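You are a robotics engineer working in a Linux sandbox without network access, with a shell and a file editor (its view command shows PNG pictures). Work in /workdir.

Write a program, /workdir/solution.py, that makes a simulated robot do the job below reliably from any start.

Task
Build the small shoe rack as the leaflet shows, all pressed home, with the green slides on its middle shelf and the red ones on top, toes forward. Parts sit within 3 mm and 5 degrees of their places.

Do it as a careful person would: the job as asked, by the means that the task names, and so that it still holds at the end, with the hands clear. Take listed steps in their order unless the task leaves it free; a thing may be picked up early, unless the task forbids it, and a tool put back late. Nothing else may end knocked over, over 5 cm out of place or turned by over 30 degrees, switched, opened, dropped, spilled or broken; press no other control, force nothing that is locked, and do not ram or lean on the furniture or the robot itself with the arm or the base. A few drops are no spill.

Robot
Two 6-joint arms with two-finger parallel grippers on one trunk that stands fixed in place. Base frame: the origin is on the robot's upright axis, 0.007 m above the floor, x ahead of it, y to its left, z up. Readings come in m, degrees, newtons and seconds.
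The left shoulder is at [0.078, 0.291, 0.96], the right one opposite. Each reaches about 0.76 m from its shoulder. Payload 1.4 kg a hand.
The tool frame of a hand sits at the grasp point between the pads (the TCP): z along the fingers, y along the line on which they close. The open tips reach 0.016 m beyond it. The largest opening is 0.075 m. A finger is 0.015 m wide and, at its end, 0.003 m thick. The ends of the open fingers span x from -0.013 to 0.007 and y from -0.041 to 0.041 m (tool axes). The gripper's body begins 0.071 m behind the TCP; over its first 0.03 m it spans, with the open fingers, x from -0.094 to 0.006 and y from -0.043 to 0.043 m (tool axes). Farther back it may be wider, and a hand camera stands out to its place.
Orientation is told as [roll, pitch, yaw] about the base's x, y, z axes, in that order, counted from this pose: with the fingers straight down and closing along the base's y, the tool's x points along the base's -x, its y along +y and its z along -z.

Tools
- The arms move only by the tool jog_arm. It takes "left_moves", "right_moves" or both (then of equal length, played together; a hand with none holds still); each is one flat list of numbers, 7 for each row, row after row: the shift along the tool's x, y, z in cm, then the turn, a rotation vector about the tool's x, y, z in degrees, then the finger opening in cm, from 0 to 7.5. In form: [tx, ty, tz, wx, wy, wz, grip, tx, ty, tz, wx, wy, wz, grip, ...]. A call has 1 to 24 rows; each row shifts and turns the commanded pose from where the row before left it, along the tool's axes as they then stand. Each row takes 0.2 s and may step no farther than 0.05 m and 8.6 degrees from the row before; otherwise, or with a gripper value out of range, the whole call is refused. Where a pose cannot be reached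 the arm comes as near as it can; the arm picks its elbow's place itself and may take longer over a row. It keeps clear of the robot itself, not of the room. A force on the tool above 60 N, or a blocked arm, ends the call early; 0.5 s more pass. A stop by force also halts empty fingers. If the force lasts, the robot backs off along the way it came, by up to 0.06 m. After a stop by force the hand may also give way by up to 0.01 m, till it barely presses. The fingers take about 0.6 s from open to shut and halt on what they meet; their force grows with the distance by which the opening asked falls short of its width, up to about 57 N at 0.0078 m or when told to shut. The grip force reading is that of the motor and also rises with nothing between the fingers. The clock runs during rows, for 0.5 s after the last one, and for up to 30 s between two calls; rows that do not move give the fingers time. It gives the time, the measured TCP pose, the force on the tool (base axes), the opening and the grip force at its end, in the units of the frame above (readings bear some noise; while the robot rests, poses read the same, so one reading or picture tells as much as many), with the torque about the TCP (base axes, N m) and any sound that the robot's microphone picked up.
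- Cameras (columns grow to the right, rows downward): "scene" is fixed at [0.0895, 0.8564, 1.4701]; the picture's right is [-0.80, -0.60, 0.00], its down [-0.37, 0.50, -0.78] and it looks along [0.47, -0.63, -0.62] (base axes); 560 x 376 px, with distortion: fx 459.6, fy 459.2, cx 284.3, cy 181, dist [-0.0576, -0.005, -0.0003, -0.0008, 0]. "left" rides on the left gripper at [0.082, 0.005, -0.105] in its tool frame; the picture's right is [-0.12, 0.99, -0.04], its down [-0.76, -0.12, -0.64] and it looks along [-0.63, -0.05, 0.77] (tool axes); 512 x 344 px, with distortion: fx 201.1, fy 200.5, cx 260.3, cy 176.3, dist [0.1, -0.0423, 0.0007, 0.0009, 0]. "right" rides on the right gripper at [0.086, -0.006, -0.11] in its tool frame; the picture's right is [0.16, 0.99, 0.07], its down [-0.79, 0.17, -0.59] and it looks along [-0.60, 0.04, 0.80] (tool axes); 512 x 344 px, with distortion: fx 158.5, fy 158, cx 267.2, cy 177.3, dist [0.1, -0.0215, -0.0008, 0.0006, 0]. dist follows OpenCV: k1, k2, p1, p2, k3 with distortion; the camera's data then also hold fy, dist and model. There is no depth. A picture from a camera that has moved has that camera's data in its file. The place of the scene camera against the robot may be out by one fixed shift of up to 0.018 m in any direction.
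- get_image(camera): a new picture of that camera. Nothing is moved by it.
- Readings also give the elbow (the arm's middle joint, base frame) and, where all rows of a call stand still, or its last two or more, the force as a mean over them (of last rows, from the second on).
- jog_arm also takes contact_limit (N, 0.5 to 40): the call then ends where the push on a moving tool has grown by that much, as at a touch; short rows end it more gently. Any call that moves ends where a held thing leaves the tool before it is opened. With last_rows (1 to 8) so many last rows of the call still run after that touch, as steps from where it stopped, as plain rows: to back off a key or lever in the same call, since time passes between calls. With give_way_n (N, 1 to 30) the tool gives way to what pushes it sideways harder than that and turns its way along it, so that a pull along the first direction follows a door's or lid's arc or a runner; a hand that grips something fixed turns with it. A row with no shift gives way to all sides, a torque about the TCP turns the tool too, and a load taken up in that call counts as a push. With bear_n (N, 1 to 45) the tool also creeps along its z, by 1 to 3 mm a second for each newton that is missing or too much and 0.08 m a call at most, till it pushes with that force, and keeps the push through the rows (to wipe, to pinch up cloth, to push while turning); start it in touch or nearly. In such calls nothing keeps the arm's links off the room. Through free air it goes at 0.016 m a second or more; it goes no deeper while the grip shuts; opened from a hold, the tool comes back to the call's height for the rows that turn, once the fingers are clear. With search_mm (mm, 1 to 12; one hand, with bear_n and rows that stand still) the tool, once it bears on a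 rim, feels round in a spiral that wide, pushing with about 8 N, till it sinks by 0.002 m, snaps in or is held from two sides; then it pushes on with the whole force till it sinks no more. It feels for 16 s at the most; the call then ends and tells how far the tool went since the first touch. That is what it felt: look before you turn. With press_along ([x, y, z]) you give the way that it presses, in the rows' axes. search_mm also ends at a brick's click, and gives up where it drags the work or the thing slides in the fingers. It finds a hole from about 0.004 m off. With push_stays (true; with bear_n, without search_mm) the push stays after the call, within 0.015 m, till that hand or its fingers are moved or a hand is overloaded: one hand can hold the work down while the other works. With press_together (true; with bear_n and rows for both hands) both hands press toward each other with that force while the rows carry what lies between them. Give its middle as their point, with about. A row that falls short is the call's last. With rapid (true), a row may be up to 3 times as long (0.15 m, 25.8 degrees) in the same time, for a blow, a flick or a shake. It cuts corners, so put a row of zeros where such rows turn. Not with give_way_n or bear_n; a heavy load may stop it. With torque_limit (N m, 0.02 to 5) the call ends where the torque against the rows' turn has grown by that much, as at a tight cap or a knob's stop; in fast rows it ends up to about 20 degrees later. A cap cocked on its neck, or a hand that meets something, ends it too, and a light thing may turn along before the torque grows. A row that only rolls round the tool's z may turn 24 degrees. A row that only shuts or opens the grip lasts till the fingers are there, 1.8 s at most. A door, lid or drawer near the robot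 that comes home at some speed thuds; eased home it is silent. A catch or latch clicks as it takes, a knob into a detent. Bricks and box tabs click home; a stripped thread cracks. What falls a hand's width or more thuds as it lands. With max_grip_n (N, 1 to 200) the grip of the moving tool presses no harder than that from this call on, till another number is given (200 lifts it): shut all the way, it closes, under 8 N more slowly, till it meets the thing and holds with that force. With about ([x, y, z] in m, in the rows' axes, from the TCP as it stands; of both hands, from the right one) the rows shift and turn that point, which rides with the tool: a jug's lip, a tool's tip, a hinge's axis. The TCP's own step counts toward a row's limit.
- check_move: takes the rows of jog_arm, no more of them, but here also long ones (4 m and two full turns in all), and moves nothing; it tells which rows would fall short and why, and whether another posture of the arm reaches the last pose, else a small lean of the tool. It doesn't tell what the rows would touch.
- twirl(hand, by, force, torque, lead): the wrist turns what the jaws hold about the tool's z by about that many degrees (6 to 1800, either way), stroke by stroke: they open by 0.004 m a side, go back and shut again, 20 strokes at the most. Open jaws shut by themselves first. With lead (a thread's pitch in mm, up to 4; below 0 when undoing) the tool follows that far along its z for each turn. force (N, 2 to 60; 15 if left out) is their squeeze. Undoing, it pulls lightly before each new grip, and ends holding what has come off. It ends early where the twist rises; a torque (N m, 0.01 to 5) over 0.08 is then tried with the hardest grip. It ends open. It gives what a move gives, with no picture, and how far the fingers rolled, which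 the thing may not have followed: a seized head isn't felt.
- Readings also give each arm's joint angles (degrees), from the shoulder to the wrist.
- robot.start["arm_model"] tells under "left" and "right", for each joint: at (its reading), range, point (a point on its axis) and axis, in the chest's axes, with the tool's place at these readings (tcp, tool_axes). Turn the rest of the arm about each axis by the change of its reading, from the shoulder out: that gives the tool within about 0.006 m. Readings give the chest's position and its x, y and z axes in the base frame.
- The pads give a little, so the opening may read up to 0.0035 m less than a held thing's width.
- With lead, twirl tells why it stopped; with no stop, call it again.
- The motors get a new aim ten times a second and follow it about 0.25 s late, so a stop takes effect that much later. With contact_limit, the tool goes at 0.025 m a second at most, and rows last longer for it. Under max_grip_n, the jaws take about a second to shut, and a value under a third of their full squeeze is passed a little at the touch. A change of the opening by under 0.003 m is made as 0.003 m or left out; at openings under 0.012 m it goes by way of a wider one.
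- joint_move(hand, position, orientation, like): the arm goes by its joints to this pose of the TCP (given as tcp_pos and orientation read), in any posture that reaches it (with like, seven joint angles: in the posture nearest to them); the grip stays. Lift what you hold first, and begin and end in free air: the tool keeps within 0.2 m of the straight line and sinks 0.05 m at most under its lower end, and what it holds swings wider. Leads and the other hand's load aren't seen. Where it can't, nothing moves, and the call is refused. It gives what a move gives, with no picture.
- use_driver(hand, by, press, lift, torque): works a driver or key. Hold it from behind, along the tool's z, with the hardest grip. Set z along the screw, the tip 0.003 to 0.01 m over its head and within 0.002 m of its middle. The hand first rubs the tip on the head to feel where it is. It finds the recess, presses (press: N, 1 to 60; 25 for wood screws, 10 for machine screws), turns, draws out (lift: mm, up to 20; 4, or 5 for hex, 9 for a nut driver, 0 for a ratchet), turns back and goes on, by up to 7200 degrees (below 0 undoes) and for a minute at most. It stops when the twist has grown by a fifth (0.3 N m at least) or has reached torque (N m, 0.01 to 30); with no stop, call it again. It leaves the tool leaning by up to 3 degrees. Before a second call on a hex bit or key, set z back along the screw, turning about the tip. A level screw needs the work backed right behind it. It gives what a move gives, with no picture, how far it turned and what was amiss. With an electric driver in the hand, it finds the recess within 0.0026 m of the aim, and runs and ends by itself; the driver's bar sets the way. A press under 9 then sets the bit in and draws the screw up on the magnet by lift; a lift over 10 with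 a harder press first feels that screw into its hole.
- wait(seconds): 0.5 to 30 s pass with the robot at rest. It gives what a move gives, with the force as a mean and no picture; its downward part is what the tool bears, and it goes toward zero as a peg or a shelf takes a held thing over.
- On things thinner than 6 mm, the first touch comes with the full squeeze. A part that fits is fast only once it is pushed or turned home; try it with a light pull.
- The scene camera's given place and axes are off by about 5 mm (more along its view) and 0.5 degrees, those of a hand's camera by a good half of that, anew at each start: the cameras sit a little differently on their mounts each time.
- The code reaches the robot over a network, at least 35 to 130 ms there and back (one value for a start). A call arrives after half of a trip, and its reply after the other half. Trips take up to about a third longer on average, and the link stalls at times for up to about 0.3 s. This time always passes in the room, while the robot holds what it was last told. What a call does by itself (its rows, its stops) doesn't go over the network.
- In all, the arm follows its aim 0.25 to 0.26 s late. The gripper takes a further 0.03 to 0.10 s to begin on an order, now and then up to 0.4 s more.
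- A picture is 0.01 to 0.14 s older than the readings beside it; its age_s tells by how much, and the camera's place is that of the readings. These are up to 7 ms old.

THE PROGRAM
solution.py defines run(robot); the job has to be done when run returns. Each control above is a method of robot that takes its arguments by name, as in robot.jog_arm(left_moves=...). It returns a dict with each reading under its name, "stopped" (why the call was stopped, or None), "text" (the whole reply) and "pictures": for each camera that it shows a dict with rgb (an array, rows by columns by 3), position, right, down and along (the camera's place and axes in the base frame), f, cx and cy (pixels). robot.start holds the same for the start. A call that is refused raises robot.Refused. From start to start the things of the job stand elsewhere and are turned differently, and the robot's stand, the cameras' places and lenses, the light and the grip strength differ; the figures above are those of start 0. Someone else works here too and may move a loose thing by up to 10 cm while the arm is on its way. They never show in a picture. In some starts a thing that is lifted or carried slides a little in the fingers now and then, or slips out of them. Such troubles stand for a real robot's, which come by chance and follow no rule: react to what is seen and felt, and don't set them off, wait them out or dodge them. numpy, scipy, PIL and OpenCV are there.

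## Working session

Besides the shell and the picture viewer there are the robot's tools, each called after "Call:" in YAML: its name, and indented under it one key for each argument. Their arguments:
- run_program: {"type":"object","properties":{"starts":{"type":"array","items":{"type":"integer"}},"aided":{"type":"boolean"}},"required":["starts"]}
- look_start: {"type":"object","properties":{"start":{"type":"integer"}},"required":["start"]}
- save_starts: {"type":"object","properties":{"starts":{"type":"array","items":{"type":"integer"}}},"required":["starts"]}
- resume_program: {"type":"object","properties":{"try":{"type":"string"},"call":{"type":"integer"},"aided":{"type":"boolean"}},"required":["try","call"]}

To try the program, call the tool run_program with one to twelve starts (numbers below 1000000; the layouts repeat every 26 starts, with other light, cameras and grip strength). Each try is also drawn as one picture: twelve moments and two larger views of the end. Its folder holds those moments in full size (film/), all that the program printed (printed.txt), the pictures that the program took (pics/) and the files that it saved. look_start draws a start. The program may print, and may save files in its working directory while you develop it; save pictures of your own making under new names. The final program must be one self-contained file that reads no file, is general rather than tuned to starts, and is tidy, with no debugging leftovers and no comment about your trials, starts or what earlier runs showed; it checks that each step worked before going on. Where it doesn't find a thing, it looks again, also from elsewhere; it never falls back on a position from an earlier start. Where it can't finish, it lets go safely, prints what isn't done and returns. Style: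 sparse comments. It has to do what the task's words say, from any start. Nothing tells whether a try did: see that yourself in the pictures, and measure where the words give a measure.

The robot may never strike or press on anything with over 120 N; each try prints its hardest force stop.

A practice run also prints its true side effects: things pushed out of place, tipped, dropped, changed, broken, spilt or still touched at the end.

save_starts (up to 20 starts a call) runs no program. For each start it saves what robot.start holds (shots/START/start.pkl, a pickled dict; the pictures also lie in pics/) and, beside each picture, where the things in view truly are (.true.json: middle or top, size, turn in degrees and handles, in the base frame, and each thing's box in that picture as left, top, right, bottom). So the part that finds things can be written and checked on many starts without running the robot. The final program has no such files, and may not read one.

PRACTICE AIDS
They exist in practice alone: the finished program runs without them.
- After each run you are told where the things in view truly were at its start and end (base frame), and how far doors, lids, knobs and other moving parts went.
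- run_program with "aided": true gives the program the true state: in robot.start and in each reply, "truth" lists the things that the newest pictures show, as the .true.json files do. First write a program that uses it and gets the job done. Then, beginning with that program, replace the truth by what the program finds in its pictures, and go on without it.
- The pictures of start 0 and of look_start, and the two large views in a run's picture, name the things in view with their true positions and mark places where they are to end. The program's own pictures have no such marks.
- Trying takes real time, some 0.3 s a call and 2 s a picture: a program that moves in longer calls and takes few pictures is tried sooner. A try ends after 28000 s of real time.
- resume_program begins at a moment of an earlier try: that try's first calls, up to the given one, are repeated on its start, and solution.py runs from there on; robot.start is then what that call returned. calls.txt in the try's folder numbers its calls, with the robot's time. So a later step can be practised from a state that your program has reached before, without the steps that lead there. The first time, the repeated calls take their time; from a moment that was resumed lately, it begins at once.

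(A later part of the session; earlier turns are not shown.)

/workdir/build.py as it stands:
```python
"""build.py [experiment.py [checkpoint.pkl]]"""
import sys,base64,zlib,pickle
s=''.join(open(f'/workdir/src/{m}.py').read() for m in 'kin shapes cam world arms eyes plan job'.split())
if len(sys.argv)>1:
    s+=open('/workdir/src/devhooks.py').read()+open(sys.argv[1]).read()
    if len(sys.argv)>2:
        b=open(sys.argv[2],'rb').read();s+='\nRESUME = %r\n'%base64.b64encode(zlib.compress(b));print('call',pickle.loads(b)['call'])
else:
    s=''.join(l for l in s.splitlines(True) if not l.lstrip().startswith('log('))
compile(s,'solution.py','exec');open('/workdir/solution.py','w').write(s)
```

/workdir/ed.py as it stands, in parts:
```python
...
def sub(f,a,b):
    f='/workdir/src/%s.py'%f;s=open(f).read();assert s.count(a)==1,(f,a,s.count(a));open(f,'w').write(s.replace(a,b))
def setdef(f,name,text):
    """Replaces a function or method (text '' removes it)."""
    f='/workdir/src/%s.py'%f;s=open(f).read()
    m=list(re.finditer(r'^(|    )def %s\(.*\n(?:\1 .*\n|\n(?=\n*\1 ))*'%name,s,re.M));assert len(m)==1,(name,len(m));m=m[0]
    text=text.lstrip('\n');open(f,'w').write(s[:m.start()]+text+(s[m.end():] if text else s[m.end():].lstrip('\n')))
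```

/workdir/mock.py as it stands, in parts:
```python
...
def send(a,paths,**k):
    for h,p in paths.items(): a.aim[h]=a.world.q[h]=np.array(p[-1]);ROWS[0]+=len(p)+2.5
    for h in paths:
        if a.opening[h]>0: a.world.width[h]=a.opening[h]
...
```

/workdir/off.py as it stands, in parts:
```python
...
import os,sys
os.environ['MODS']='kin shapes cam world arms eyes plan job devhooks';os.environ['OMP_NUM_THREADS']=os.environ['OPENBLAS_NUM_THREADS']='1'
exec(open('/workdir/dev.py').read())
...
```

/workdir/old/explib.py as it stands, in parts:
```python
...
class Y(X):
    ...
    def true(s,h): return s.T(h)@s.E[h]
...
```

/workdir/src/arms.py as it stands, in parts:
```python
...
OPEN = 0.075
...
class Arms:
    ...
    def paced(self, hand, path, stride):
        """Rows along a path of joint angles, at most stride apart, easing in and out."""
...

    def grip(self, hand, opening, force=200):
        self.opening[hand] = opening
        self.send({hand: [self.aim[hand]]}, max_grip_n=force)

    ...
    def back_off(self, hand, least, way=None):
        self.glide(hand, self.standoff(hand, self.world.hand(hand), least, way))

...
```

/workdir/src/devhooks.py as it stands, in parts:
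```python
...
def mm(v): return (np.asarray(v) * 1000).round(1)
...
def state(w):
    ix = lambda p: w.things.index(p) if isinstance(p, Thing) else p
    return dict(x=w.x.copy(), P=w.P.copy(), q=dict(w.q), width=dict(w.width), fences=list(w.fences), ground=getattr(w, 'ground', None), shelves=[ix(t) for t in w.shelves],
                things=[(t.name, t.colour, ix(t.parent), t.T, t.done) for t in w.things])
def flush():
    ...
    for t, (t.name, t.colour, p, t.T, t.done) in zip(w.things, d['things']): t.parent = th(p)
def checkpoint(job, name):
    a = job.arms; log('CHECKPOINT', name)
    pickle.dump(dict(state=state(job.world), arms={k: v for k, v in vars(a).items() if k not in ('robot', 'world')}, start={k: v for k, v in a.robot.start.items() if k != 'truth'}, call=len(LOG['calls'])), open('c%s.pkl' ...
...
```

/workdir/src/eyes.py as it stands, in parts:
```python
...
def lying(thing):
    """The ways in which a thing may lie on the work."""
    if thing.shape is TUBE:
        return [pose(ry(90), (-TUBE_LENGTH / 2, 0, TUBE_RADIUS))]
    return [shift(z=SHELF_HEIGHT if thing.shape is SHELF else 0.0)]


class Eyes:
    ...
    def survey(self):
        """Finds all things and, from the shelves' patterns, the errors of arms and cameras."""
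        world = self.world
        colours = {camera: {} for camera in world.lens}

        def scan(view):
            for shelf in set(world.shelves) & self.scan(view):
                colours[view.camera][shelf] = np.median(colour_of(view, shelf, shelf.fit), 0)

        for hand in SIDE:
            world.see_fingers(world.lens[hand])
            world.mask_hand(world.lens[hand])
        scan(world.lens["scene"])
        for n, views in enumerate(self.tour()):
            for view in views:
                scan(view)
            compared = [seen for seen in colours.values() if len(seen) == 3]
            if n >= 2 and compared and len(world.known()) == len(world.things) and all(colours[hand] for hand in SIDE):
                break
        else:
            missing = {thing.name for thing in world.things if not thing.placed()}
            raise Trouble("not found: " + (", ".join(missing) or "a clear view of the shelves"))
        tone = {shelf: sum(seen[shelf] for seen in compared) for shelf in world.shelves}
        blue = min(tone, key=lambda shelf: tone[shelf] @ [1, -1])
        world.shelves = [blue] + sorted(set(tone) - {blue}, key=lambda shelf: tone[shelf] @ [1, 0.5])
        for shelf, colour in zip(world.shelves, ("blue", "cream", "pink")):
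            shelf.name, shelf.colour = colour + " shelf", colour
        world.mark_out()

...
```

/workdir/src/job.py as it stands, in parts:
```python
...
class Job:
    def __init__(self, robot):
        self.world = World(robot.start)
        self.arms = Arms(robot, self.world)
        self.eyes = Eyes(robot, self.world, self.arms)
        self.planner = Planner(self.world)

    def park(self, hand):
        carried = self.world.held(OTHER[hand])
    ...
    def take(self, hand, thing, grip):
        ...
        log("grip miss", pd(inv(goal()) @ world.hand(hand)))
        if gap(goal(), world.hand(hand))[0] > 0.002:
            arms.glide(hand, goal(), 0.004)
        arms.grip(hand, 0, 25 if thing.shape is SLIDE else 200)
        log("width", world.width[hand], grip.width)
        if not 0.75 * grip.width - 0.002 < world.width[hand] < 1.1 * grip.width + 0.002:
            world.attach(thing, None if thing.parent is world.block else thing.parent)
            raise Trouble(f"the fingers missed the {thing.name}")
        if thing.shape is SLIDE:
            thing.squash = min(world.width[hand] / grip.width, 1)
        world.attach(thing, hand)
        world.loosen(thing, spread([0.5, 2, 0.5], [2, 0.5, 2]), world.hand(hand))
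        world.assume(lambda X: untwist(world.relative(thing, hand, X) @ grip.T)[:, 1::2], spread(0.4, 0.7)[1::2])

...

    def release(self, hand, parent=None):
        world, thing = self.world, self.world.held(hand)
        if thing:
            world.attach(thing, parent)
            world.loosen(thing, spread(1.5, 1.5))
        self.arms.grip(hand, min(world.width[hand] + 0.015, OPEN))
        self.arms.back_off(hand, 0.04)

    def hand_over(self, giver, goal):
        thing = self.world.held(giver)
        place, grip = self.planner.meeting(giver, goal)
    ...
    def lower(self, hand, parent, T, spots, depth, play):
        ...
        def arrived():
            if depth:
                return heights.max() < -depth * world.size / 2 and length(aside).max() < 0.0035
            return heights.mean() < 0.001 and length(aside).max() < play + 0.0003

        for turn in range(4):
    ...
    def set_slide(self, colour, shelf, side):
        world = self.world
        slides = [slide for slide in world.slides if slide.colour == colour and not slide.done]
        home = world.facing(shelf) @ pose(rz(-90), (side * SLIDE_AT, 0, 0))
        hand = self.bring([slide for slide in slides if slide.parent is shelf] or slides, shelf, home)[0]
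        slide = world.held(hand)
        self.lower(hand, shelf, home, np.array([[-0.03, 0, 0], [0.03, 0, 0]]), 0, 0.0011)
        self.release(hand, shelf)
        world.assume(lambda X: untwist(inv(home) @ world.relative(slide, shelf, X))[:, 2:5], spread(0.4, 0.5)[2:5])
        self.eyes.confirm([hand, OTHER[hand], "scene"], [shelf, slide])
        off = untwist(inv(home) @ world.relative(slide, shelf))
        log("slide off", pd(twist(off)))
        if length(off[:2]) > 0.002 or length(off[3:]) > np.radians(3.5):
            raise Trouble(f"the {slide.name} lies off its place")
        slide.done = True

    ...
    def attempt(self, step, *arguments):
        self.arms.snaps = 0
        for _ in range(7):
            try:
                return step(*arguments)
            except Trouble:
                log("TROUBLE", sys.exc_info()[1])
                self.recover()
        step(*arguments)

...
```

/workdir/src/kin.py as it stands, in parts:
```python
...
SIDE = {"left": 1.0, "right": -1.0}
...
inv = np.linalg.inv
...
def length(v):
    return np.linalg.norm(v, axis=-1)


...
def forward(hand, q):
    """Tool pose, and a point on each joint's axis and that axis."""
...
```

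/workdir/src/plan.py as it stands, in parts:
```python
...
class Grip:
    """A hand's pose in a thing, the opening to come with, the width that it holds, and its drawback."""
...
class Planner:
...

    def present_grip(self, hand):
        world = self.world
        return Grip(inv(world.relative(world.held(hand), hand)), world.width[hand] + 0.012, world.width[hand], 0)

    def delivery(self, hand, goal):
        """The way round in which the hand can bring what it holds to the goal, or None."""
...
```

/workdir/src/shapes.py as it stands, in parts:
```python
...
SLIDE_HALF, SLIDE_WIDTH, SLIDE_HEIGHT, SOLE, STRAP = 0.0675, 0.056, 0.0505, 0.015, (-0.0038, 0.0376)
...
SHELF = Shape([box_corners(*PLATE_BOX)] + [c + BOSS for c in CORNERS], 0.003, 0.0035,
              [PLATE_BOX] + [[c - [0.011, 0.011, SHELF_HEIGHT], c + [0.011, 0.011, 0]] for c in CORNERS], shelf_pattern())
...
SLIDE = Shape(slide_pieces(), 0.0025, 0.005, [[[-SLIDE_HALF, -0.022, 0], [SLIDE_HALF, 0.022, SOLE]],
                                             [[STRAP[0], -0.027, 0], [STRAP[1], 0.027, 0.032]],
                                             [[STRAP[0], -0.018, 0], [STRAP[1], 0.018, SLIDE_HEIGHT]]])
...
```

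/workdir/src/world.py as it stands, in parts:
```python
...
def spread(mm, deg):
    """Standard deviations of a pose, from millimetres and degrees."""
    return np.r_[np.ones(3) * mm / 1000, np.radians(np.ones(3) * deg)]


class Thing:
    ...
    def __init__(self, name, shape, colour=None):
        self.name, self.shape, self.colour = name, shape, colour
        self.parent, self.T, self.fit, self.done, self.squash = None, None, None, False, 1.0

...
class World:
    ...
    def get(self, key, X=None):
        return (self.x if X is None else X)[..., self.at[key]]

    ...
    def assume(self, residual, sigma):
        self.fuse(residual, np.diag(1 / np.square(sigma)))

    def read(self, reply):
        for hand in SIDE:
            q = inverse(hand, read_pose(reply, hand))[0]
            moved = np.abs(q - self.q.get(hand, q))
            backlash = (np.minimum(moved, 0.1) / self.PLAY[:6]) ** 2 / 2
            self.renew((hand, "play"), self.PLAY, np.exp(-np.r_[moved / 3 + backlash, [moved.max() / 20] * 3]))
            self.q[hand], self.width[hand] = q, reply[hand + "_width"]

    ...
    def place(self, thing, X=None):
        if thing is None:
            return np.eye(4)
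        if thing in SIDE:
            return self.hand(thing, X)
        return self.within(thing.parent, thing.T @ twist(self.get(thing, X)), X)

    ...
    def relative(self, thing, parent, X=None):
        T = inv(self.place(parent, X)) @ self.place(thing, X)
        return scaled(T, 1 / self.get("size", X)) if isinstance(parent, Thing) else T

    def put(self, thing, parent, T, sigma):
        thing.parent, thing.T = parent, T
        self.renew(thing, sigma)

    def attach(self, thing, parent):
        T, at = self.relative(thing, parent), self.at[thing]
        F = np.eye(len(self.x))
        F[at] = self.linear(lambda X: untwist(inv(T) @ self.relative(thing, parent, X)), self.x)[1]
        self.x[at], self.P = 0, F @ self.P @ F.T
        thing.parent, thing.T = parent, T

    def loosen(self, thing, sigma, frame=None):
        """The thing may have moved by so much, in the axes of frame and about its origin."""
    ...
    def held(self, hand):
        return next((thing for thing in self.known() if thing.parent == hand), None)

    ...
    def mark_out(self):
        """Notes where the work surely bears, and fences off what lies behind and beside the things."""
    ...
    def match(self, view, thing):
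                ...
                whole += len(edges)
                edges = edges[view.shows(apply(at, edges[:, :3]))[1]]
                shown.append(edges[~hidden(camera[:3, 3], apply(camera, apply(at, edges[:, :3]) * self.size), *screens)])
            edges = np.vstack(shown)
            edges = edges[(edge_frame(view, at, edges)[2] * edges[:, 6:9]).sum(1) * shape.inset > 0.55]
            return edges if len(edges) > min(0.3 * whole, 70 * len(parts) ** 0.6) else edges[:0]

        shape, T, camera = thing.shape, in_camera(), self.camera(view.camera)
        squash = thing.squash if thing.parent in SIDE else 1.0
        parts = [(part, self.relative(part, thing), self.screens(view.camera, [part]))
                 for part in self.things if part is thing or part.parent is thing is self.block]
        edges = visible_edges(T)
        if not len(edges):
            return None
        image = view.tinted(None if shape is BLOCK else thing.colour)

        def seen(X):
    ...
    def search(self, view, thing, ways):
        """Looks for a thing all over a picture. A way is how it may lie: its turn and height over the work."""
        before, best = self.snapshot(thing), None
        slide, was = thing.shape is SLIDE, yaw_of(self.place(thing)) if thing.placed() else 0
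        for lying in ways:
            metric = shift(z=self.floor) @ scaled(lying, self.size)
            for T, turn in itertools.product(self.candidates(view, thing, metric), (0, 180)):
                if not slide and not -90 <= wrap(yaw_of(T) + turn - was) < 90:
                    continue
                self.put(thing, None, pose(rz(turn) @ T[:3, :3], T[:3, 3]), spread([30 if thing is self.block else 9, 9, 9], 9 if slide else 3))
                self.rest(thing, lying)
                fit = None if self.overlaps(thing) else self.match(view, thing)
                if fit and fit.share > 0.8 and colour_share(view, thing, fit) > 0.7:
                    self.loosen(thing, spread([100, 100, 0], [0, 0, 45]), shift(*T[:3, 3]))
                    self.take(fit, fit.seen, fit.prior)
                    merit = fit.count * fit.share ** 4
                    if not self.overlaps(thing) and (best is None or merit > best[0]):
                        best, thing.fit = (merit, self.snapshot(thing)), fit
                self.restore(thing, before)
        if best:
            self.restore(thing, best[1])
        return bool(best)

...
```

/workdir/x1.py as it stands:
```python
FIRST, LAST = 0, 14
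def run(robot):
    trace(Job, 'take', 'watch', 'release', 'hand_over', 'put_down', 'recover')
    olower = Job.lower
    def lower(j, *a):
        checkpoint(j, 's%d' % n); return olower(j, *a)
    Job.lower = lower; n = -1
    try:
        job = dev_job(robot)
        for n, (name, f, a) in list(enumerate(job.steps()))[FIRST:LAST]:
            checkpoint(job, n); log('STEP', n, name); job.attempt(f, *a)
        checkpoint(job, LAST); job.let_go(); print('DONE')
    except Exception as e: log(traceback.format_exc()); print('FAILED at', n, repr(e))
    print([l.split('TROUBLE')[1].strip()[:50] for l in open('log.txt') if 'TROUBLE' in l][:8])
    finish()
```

View /workdir/v/a.png

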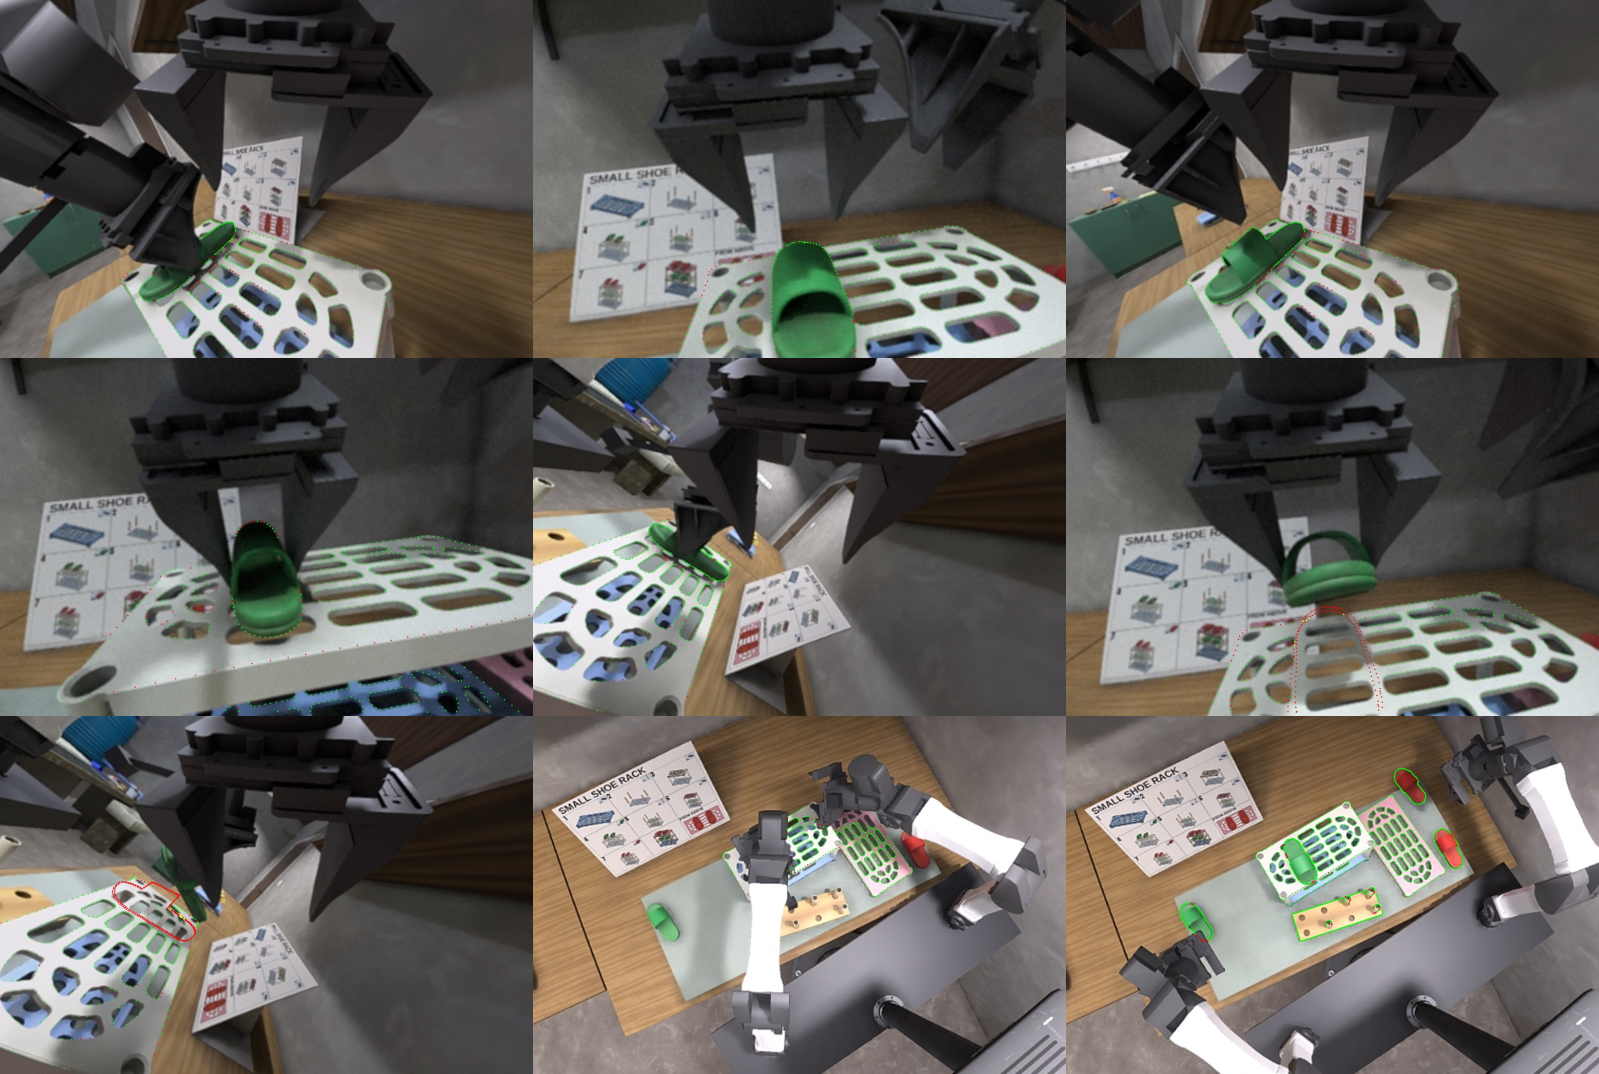

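```bash
cd /workdir && cat > t19.py <<'E'
exec(open('off.py').read())
for run in sys.argv[1:]:
    M=pickle.load(open(f'runs/{run}/moves.pkl','rb'));C=[c for c in pickle.load(open(f'runs/{run}/calls.pkl','rb')) if c and 'time' in c]
    W={c['time']:c for c in C}
    for i,(h,name,a0,q0,a1,q1,p,f,t) in enumerate(M):
        if name=='grip' and M[i-1][1]=='sink':
            print(run[4:],t,h[0],M[i-1][1],'w',W[M[i-1][-1]][h+'_width'],W[t][h+'_width'],'move',mm((forward(h,q1)[0]-forward(h,q0)[0])[:3,3]),'dq',(q1-q0).round(2),'lead',(a0-q0).round(2),M[i-1][7],f)
E
python t19.py 030_start37 030_start42 030_start26 030_start28
```

```text
start37 300.6 l sink w 0.0123 0.0273 move [ 1.4 -1.  -0.2] dq [ 0.01  0.15 -0.16 -0.25 -0.06  0.16] lead [ 0.02  0.02  0.16 -1.01  0.39  0.75] [-0.3 -0.5 -1. ] [-2.4  2.2 -0.2]
start37 390.2 l sink w 0.0395 0.0549 move [ 0.2 -0.3 -2.1] dq [-0.04 -0.15  0.79 -0.95  0.06  0.03] lead [-0.01 -0.09  1.06 -1.54  0.35  0.37] [-0.6  0.6  5.5] [ 1.1 -0.4  0.6]
start37 442.9 l sink w 0.0392 0.0542 move [ 1.9 -2.  -0.1] dq [-0.1   0.12 -0.01 -0.67  0.05  0.13] lead [-0.11  0.07  0.47 -1.    0.45  0.49] [-0.3  0.5  0.9] [-2.3  1.7 -1.8]
start37 492.4 l sink w 0.0395 0.0546 move [ 0.2 -0.1 -1.4] dq [-0.01 -0.1   0.52 -0.63  0.05 -0.05] lead [ 0.03 -0.03  0.81 -1.36  0.15  0.41] [ 0.4 -0.4  3.3] [-0.2 -0.1  1.8]
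start37 543.3 l sink w 0.0392 0.0542 move [ 0.  -1.  -2.4] dq [-0.11  0.29  0.08 -0.26  0.01  0.05] lead [-0.14  0.31  0.47 -1.12  0.31  0.38] [-0.9 -1.2  8.2] [-2.2  0.  -0.2]
start37 592.0 l sink w 0.0392 0.0542 move [ 1.3 -0.8 -2.7] dq [-0.03  0.59 -0.32 -0.11  0.11  0.01] lead [-0.07  0.26  0.59 -1.16  0.15  0.19] [-0.8 -0.2  6.7] [-2.2  2.2  0.1]
start37 730.1 l sink w 0.0395 0.0546 move [ 0.2 -0.7 -2.3] dq [-0.17  0.33  0.05 -0.24  0.31  0.06] lead [-0.08  0.18  0.82 -1.39  0.68  0.54] [-1.8 -0.3  7.4] [-2.1  1.7 -1.4]
start37 997.3 l sink w 0.0392 0.0542 move [ 0.5 -0.2 -2.7] dq [ 0.01  0.37 -0.04 -0.16  0.05  0.  ] lead [-0.01  0.19  0.58 -1.14  0.29  0.5 ] [-1.4  0.8  5.8] [-2.1  2.2 -0.2]
start37 1045.6 r sink w 0.0392 0.0542 move [ 0.4  0.3 -0.5] dq [ 0.03  0.05  0.06 -0.19 -0.07 -0.  ] lead [-0.01  0.19  0.5  -1.23 -0.59 -0.44] [-0.6  0.2  5.1] [-1.3 -0.1 -0.1]
start37 1095.8 r sink w 0.0392 0.0546 move [ 0.6  0.5 -1. ] dq [ 0.02  0.24 -0.14 -0.08 -0.01 -0.15] lead [ 0.1   0.09  0.5  -0.92 -0.56 -0.53] [ 0.1 -1.   3.9] [-2.4 -1.   0.3]
start37 1144.1 r sink w 0.0395 0.0549 move [ 0.1  0.4 -0.4] dq [ 0.06  0.01  0.1  -0.18 -0.08  0.03] lead [ 0.1  -0.13  0.92 -1.3  -0.54 -0.38] [-1.5  0.2  6.3] [-0.6 -0.4  0.9]
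start37 1355.3 r sink w 0.0395 0.0546 move [ 1.3 -0.4 -0.1] dq [-0.11  0.02  0.04 -0.3   0.01 -0.34] lead [-0.01 -0.01  0.9  -1.32 -0.34 -0.73] [1.  1.  4.4] [-1.1  0.1  1. ]
start42 280.1 l sink w 0.0116 0.0265 move [-0.   0.  -1.6] dq [-0.02 -0.2   0.71 -0.68  0.07  0.04] lead [ 0.02 -0.1   0.33 -1.    0.32  0.18] [ 1.5 -1.4  0.4] [ 3.8 -2.4  0. ]
start42 362.2 l sink w 0.0376 0.0525 move [ 0.3 -0.2 -0.5] dq [ 0.02  0.2  -0.24  0.14 -0.04 -0.01] lead [-0.04  0.4   0.11 -0.85  0.48  0.05] [ 0.4 -0.5  0.5] [-2.2  1.8 -1.3]
start42 442.2 r sink w 0.0377 0.0529 move [-0.1 -0.3 -1.1] dq [-0.03 -0.2   0.59 -0.52  0.    0.03] lead [ 0.13 -0.09  0.02 -0.61 -0.46  0.67] [2.6 1.6 2.4] [ 1.9  1.2 -0.9]
start42 700.4 r sink w 0.0112 0.0264 move [ 0.7 -0.1  0.8] dq [-0.05 -0.44  0.65 -0.71 -0.   -0.08] lead [ 0.12 -0.05 -0.63 -0.34 -0.26  0.19] [2.7 1.9 0.2] [2.8 1.4 1.9]
start42 784.3 l sink w 0.0376 0.0525 move [ 0.9  0.  -0.9] dq [ 0.03 -0.06  0.42 -0.53  0.11 -0.  ] lead [-0.16 -0.49  0.87 -1.34  0.58  0.29] [ 1.  -1.   2.9] [ 1.6 -2.3  1.1]
start42 838.5 r sink w 0.0376 0.0525 move [0.2 0.5 0.1] dq [ 0.03  0.08 -0.14  0.02  0.04 -0.07] lead [ 0.31 -0.27  0.16 -0.88 -0.65  0.53] [1.3 1.7 2.2] [-1.  -1.6 -2.2]
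start26 283.7 r sink w 0.0062 0.0212 move [3.  1.9 2.2] dq [-0.06 -0.09  0.18 -1.19  0.03 -0.11] lead [-0.04 -0.55  0.23 -1.76 -0.65  0.25] [ 1.7  2.1 -0.4] [ 0.4  0.  -0.9]
start26 365.0 l sink w 0.0384 0.0536 move [ 0.5 -0.3 -0.9] dq [ 0.01  0.17 -0.09 -0.09 -0.    0.01] lead [ 0.12  0.    0.71 -1.28 -0.08  0.37] [-0.8 -0.4  5.1] [-1.7  1.2  0.3]
start26 445.9 l sink w 0.0398 0.0548 move [ 0.9 -0.4 -0.2] dq [-0.01 -0.07  0.23 -0.46  0.05 -0.05] lead [ 0.36 -0.38  0.78 -1.31 -0.22  0.52] [ 0.3 -1.   0.7] [2.1 0.5 0.7]
start26 759.7 r sink w 0.0186 0.0336 move [-0.1  0.3  3.5] dq [ 0.01 -0.02 -0.01 -0.88  0.07 -0.08] lead [ 0.22  0.12 -0.75 -1.43 -0.92 -0.26] [-0.4 -0.5 -0.1] [-0.4 -1.   0. ]
start26 887.9 l sink w 0.0376 0.0528 move [ 1.4 -0.8  1.3] dq [ 0.01  0.07 -0.11 -0.47  0.04  0.2 ] lead [ 0.25 -1.    1.33 -2.05 -0.31  0.62] [ 2.5 -3.5  0.9] [ 2.4 -1.6  0.8]
start26 980.9 l sink w 0.0394 0.0544 move [ 1.2 -0.7 -0.2] dq [-0.   -0.    0.22 -0.55 -0.04  0.02] lead [ 0.33 -0.68  0.37 -0.86 -0.35  0.48] [ 1.9 -1.2  1.3] [ 2.6 -1.5  1.7]
start28 323.2 r sink w 0.0209 0.0356 move [0.1 0.2 1. ] dq [-0.02 -0.01  0.13 -0.67  0.21 -0.07] lead [ 0.06  0.33 -0.23 -1.14  0.42 -0.47] [-1.3 -1.4  0.7] [1.1 0.4 0.7]
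start28 598.6 r sink w 0.0396 0.0547 move [0.8 0.5 0. ] dq [-0.16  0.01 -0.04 -0.17  0.58 -0.07] lead [ 0.    0.47 -0.49 -0.73  0.64 -0.05] [0.1 1.6 3.5] [-0.5 -0.7  0. ]
start28 673.4 l sink w 0.0396 0.0547 move [ 0.1 -0.  -0.4] dq [-0.02  0.07 -0.03 -0.    0.11 -0.03] lead [-0.04  0.19  0.28 -0.39  0.27 -0.52] [-0.2 -0.9  4.7] [-0.8 -0.9  1. ]
start28 884.7 l sink w 0.0392 0.0544 move [-0.2 -0.6  0.2] dq [-0.16  0.06 -0.08  0.01  0.36 -0.05] lead [-0.1   0.15  0.54 -0.99  0.5  -0.41] [ 0.4 -0.2  0.8] [-0.8  0.3  1.3]
start28 970.4 l sink w 0.0382 0.0533 move [-0.4 -0.1 -2.9] dq [-0.04 -0.05  0.74 -0.68  0.02 -0.03] lead [-0.13 -0.77  1.65 -1.65  0.74 -0.45] [ 0.8 -1.8  3.1] [ 1.3  0.2 -0.3]
start28 1067.3 l sink w 0.0396 0.0547 move [0.5 0.4 0. ] dq [ 0.05 -0.01  0.06 -0.14  0.06 -0.02] lead [-0.18 -0.45  1.12 -1.28  0.52 -0.48] [ 2.1 -1.2  2.6] [ 1.1 -0.6  1.6]
```

```bash
cd /workdir && python - <<'E'
import json,glob
for s in range(26):
    T={}
    for f in glob.glob(f'shots/{s}/**/*.true.json',recursive=True):
        d=json.load(open(f)); d=d if isinstance(d,list) else d.get('things',d)
        for u in d: T[(u['name'],tuple(u.get('centre',u.get('top',[0]))))]=u
    base=[u['foot_top_z'][0] for u in T.values() if 'blue' in u['name']][0]
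    print(s,[(u['name'],round(1000*(u['foot_top_z'][0]-base)),u['tilt']) for u in T.values() if any(k in u['name'] for k in('shelf','slide','block')) and 'foot_top_z' in u and (abs(u['foot_top_z'][0]-base)>0.0011 or u.get('tilt'))])
E
cat mockall.sh; cat ed.py
```

```text
0 []
1 []
2 [('small pink shelf', -11, 2)]
3 [('small cream shelf', -12, 2)]
4 []
5 [('small cream shelf', -12, 2)]
6 [('small cream shelf', -11, 2)]
7 []
8 []
9 []
10 []
11 []
12 [('small pink shelf', -11, 2)]
13 []
14 []
15 []
16 []
17 []
18 []
19 []
20 []
21 []
22 []
23 []
24 []
25 []
cd /workdir; python mock.py 0 2 4 6 8 10 12 14 16 18 20 22 24 > /tmp/m0 2>/tmp/e0 & python mock.py 1 3 5 7 9 11 13 15 17 19 21 23 25 > /tmp/m1 2>/tmp/e1; wait; sort -n /tmp/m0 /tmp/m1; tail -n 4 /tmp/e0 /tmp/e1
import re
def sub(f,a,b):
    f='/workdir/src/%s.py'%f;s=open(f).read();assert s.count(a)==1,(f,a,s.count(a));open(f,'w').write(s.replace(a,b))
def setdef(f,name,text):
    """Replaces a function or method (text '' removes it)."""
    f='/workdir/src/%s.py'%f;s=open(f).read()
    m=list(re.finditer(r'^(|    )def %s\(.*\n(?:\1 .*\n|\n(?=\n*\1 ))*'%name,s,re.M));assert len(m)==1,(name,len(m));m=m[0]
    text=text.lstrip('\n');open(f,'w').write(s[:m.start()]+text+(s[m.end():] if text else s[m.end():].lstrip('\n')))
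```

```bash
cd /workdir && cp -r src old/src6 && python - <<'E'
from ed import *
sub('world','self.parent, self.T, self.fit, self.done, self.squash = None, None, None, False, 1.0','self.parent, self.T, self.fit, self.done, self.girth = None, None, None, False, 0.0')
sub('world','squash = thing.squash if thing.parent in SIDE else 1.0','squash = self.width[thing.parent] / thing.girth if thing.parent in SIDE and shape is SLIDE else 1.0')
sub('job','''        if thing.shape is SLIDE:
            thing.squash = min(world.width[hand] / grip.width, 1)
''','''        thing.girth = max(grip.width, world.width[hand])
''')
setdef('job','release','''
    def release(self, hand, parent=None):
        world, thing = self.world, self.world.held(hand)
        self.arms.relax(hand)
        if thing:
            world.attach(thing, parent)
            world.loosen(thing, spread(1.5, 1.5))
        self.arms.grip(hand, min((thing.girth if thing else world.width[hand]) + 0.015, OPEN))
        self.arms.back_off(hand, 0.04)
''')
sub('arms','''    def grip(self, hand''','''    def relax(self, hand):
        """Takes the pull off the joints, so that they stay put."""
        self.send({hand: self.paced(hand, [self.world.q[hand] + self.droop[hand]], 0.02)})

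    def grip(self, hand''')
setdef('plan','present_grip','''
    def present_grip(self, hand):
        thing = self.world.held(hand)
        return Grip(inv(self.world.relative(thing, hand)), thing.girth + 0.012, thing.girth, 0)
''')
setdef('world','rest','''
    def rest(self, thing, lying, level):
        """The thing lies on the work as in this pose: level on the mat, or perhaps partly off it."""
        def residual(X):
            T = self.place(thing, X)
            return np.c_[T[:, 2, 3:] - self.get("floor", X) - lying[2, 3] * self.get("size", X), T[:, :2, :3] @ lying[2, :3]]
        self.assume(residual, (spread(0.4, 0.2) if level else spread(2.5, 1.2))[2:5])
''')
sub('world','self.rest(thing, lying)\n','self.rest(thing, lying, self.ground is None and thing.shape is not SHELF)\n')
sub('eyes','        world.mark_out()','        world.rest(blue, lying(blue)[0], True)\n        world.mark_out()')
sub('devhooks',"things=[(t.name, t.colour, ix(t.parent), t.T, t.done) for t in w.things])","things=[(t.name, t.colour, ix(t.parent), t.T, t.done) for t in w.things], girth=[t.girth for t in w.things])")
sub('devhooks',"def checkpoint(","    for t, g in zip(w.things, d.get('girth') or [SLIDE_WIDTH * w.size if t.shape is SLIDE else 0.016 for t in w.things]): t.girth = g\ndef checkpoint(")
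E
cat t13.py; time python t13.py 2>&1 | tail -42 | cut -c1-200
```

```text
"""first scene view of the saved starts"""
exec(open('off.py').read())
def log(*a): pass
from multiprocessing import Pool
def one(n):
    st=start(n);j=Job(type('R',(),dict(start=st)));w=j.world;t0=time.time();j.eyes.scan(w.lens['scene']);tr=truth(n);out=[];offs=[]
    for t in w.known():
        if t.shape is TUBE: continue
        c=apply(w.place(t),t.shape.middle*w.size);u=min([u for u in tr if t.name in u['name']],key=lambda u:length(c-u['centre']),default=None)
        if u: offs.append((t,c-u['centre'],wrap(yaw_of(w.place(t))-u['yaw'],360 if t.shape is SLIDE else 180)))
    m=np.median([o[1] for o in offs],0)
    return '%d %.0fs '%(n,time.time()-t0)+' '.join('%s%s'%(t.name[:2],'(%d,%.2f)%.0f'%(t.fit.count,t.fit.share,1000*length(o-m)) if t is w.block else '')+(' BAD%s%.0f'%(mm(o-m),a) if length(o-m)>.012 or abs(a)>5 else '') for t,o,a in offs)
with Pool(2) as p: print('\n'.join(p.map(one,[int(a) for a in sys.argv[1:]] or range(40))))
0 7s sh sh tu(512,0.90)1 gr gr
1 7s sh sh sh tu(561,0.81)3 gr re
2 5s sh sh sh gr gr re
3 5s sh sh tu(535,0.88)1 gr re re
4 7s sh sh sh tu(602,0.82)2 gr gr re re
5 7s sh sh sh tu(614,0.90)1 gr gr re re
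6 6s sh tu(331,0.94)2 gr gr re
7 6s sh sh tu(543,0.91)3 gr gr re
8 6s sh sh gr re
9 6s sh sh tu(504,0.95)1 gr re re
10 6s sh sh tu(326,0.84)2 gr gr re
11 6s sh sh sh gr gr re re
12 5s sh sh tu(277,0.81)4 re re
13 6s sh gr gr re BAD[  4.5 -13.7  -0. ]3
14 6s sh sh sh gr gr re re
15 6s sh sh tu(646,0.85)0 gr gr re re
16 6s sh sh BAD[  1.9 -17.3  -0. ]0 gr re
17 6s sh sh sh tu(674,0.94)0 gr re re
18 5s sh sh tu(745,0.93)6 gr re
19 6s sh sh sh gr gr re re
20 5s sh sh sh gr re re
21 5s sh sh tu(576,0.89)3 gr re
22 6s sh sh tu(418,0.82)1 re
23 6s sh sh tu(431,0.92)2 re re
24 5s sh sh tu(715,0.93)2 gr re
25 6s sh sh sh gr gr re
26 6s sh sh sh tu(424,0.89)0 gr gr re
27 6s sh sh sh gr re
28 5s sh sh tu(312,0.85)1 gr gr re re
29 5s sh sh tu(372,0.85)3 gr gr re re
30 6s sh sh sh tu(606,0.84)2 gr gr re re
31 7s sh sh sh tu(600,0.85)1 gr gr re re
32 6s sh sh gr re
33 6s sh sh tu(693,0.88)4 gr re
34 6s sh sh gr re
35 6s sh re re
36 6s sh gr re re
37 5s sh sh sh tu(373,0.83)2 gr gr re re
38 5s sh sh tu(418,0.87)2 gr gr re
39 7s sh sh sh tu(577,0.91)3 gr gr re re
real	1m59.702s
user	3m50.911s
sys	0m2.887s
```

```bash
cd /workdir && cat mock.py; sed -n 120,197p src/kin.py
```

```text
"""Kinematic dry run of the planner on the true layouts."""
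import os,sys
os.environ['MODS']='kin shapes cam world arms eyes plan job';os.environ['OMP_NUM_THREADS']=os.environ['OPENBLAS_NUM_THREADS']='1'
exec(open('dev.py').read())
def log(*a): pass
def mm(v): return v
pd=mm
def world_from_truth(job,i):
    w=job.world;T=truth(i);s=thing(T,'blue')[0]['size'][0]/.3
    w.x[w.at['size']]=s;w.x[w.at['floor']]=thing(T,'blue')[0]['foot_top_z'][0]
    for sh,c in zip(w.shelves,('blue','cream','pink')):
        sh.name,sh.colour=c+' shelf',c;t=thing(T,c)[0];w.put(sh,None,pose(rz(t['yaw']),[*t['centre'][:2],w.floor+.03*s]),spread(1,1))
    B=thing(T,'block') or (i<14 and thing(truth(i+26),'block'))
    B=tpose(B[0],0) if B else w.place(w.shelves[0])@w.facing(w.shelves[0])@shift(y=-.168);B[2,3]=w.floor
    w.put(w.block,None,B,spread(1,1))
    L=thing(T,'green')+thing(T,'red')
    if len(L)<4:
        for j in (i+26,i-26):
            if 0<=j<40: L+=[t for t in thing(truth(j),'slide') if min(length(np.subtract(t['centre'],u['centre'])[:2]) for u in L)>.05]
    for sl in w.slides:
        t=next((t for t in L if sl.colour in t['name']),None)
        if t: L.remove(t);w.put(sl,None,pose(rz(t['yaw']),[*t['centre'][:2],w.floor]),spread(1,1))
        else: sl.done=True
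    w.mark_out()
    for h in SIDE: w.mask_hand(w.lens[h]);w.q[h]=job.arms.aim[h]=inverse(h,lookout(h,2))[0]
OUT=[];ROWS=[0]
def send(a,paths,**k):
    for h,p in paths.items(): a.aim[h]=a.world.q[h]=np.array(p[-1]);ROWS[0]+=len(p)+2.5
    for h in paths:
        if a.opening[h]>0: a.world.width[h]=a.opening[h]
Arms.send=send;Arms.STICKING=np.zeros(6)
def press(a,P,m):
    a.snaps+=1;f=min(19/np.abs(yielding(h,a.world.q[h],p)).max() for h,p in P.items())*len(P)
    if f<28: OUT.append('(%dN)'%f)
Arms.press=press
Eyes.look=lambda e,c,t,w=0: set(t)
otake=Job.take
def take(j,hand,th,grip):
    og=j.arms.grip
    def g(h,o,f=0): og(h,o);j.world.width[h]=o or grip.width-.001
    j.arms.grip=g
    try: otake(j,hand,th,grip)
    finally: del j.arms.grip
    H=j.world.hand(hand);OUT.append('%s%d'%(hand[0],(180-tilt_of(H))*(1 if H[2,0]<.01 else -1)))
Job.take=take
def dry(i):
    job=Job(type('R',(),dict(start=start(i))));world_from_truth(job,i);OUT.clear();ROWS[0]=0;t=time.time()
    for name,f,a in job.steps():
        job.arms.snaps=0
        for k in range(2):
            try: f(*a);break
            except Trouble as e: OUT.append('<%s>'%e)
            except IndexError: OUT.append('<none>');break
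        else: break
        OUT.append('|' if 'tube' not in name else '')
    print(i,' '.join(filter(None,OUT)),'%.0fs sim %.0fs cpu'%(ROWS[0]*.2,time.time()-t),flush=True)
    return job
if __name__=='__main__':
    for i in map(int,sys.argv[1:]): dry(i)
def tool_axes(heading, tilt):
    """Fingers down, then leaning by tilt towards the heading; they close level."""
    return rz(heading) @ ry(-np.asarray(tilt, float)) @ DOWN_TOOL


def combinations(*values):
    return [a.ravel() for a in np.meshgrid(*values, indexing="ij")]


# ---------------------------------------------------------------- arm geometry

SHOULDER_Z, UPPER_ARM, WRIST_LINK = 0.96, 0.264, 0.074
FOREARM, FOREARM_BEND = np.hypot(0.245, 0.06), np.arctan2(0.06, 0.245)
TCP_FROM_WRIST = np.array([0.044, 0.0, 0.1663])
JOINT_LOW = np.array([-148.0, -88, 2, -88, -88, -118])
JOINT_HIGH = np.array([148.0, 118, 175, 88, 88, 118])
JOINT_STIFFNESS = np.array([225.0, 225, 240, 13, 11, 10])
LEVEL_TOOL = np.array([[0.0, 0, 1], [0, 1, 0], [-1, 0, 0]])


def arm_base(hand):
    return np.array([0.06, 0.3 * SIDE[hand], SHOULDER_Z])


def bearing(hand, p):
    d = p - arm_base(hand)
    return np.degrees(np.arctan2(d[..., 1], d[..., 0]))


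def forward(hand, q):
    """Tool pose, and a point on each joint's axis and that axis."""
    q = np.moveaxis(np.asarray(q, float), -1, 0)
    swing = rz(q[0])
    shoulder = arm_base(hand) + 0.02 * swing[..., 0]
    elbow = shoulder + UPPER_ARM * (swing @ ry(q[1]))[..., 2]
    fore = elbow + swing @ ry(q[1] + q[2] - 90) @ [0.245, 0, 0.06]
    link = swing @ ry(q[1] + q[2] + q[3] - 90)
    wrist = fore + WRIST_LINK * link[..., 0]
    R = link @ rz(q[4]) @ rx(q[5]) @ LEVEL_TOOL
    points = np.stack([shoulder - 0.02 * swing[..., 0], shoulder, elbow, fore, wrist, wrist], -2)
    axes = np.stack([swing[..., 2], swing[..., 1], swing[..., 1], swing[..., 1], link[..., 2], R[..., 2]], -2)
    return pose(R, wrist + R @ TCP_FROM_WRIST), points, axes


def joint_room(q):
    return np.minimum(q - JOINT_LOW, JOINT_HIGH - q).min(-1)


def effort(change):
    return length(change * [1, 1, 1, 0.6, 0.5, 0.3])


def inverse(hand, T):
    """Joint angles for tool poses and the room (degrees, 1 for 1 mm of reach) that they leave."""
    w = T[..., :3, 3] - T[..., :3, :3] @ TCP_FROM_WRIST - arm_base(hand)
    swing = np.degrees(np.arctan2(w[..., 1], w[..., 0]))
    M = rz(-swing) @ T[..., :3, :3] @ LEVEL_TOOL.T
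    pitch = np.arctan2(-M[..., 2, 0], M[..., 0, 0])
    r = length(w[..., :2]) - 0.02 - WRIST_LINK * np.cos(pitch)
    h = w[..., 2] + WRIST_LINK * np.sin(pitch)
    d = np.hypot(r, h)
    bend = np.arccos(np.clip((d * d - UPPER_ARM ** 2 - FOREARM ** 2) / (2 * UPPER_ARM * FOREARM), -1, 1))
    lean = np.arctan2(r, h) - np.arctan2(FOREARM * np.sin(bend), UPPER_ARM + FOREARM * np.cos(bend))
    bend = bend + FOREARM_BEND
    q = np.degrees(np.stack([np.radians(swing), lean, bend, pitch - lean - bend + np.pi / 2,
                             np.arcsin(np.clip(M[..., 1, 0], -1, 1)), np.arctan2(-M[..., 1, 2], M[..., 1, 1])], -1))
    return q, np.minimum(joint_room(q), 1000 * (UPPER_ARM + FOREARM - d))


def yielding(hand, q, point):
    """How far the joints' aims have to lead them (degrees) for each newton that a point of the hand bears down with."""
    _, joints, axes = forward(hand, q)
    return np.degrees(-np.cross(axes, point[..., None, :] - joints)[..., 2] / JOINT_STIFFNESS)


def read_pose(reply, hand):
    R = Rotation.from_euler("xyz", reply[hand + "_orientation"], degrees=True).as_matrix()
    return pose(R @ DOWN_TOOL, reply[hand + "_tcp_pos"])
```

```bash
cd /workdir && python - <<'E'
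from ed import *
sub('job','''            return heights.mean() < 0.001 and length(aside).max() < play + 0.0003
''','''            borne = arms.force[hand][2] > free + 3
            return heights.mean() < (0.003 if borne else 0.001) and length(aside).max() < play + 0.0003
''')
sub('job',"if length(off[:2]) > 0.002 or","if length(off[:2]) > 0.002 + 0.0001 * self.failures or")
sub('job',"""        for _ in range(7):
            try:
                return step(*arguments)""","""        for self.failures in range(7):
            try:
                return step(*arguments)""")
sub('job',"        self.planner = Planner(self.world)\n","        self.planner = Planner(self.world)\n        self.failures = 0\n")
E
python mock.py 2 && python build.py x1.py
```

```text
2 l47 r41 l17 r11 l14 r90 | r48 | r0 r37 | l78 (27N) r65 l36 r29 r14 l90 | l14 l60 | l24 r56 | 518s sim 69s cpu
```

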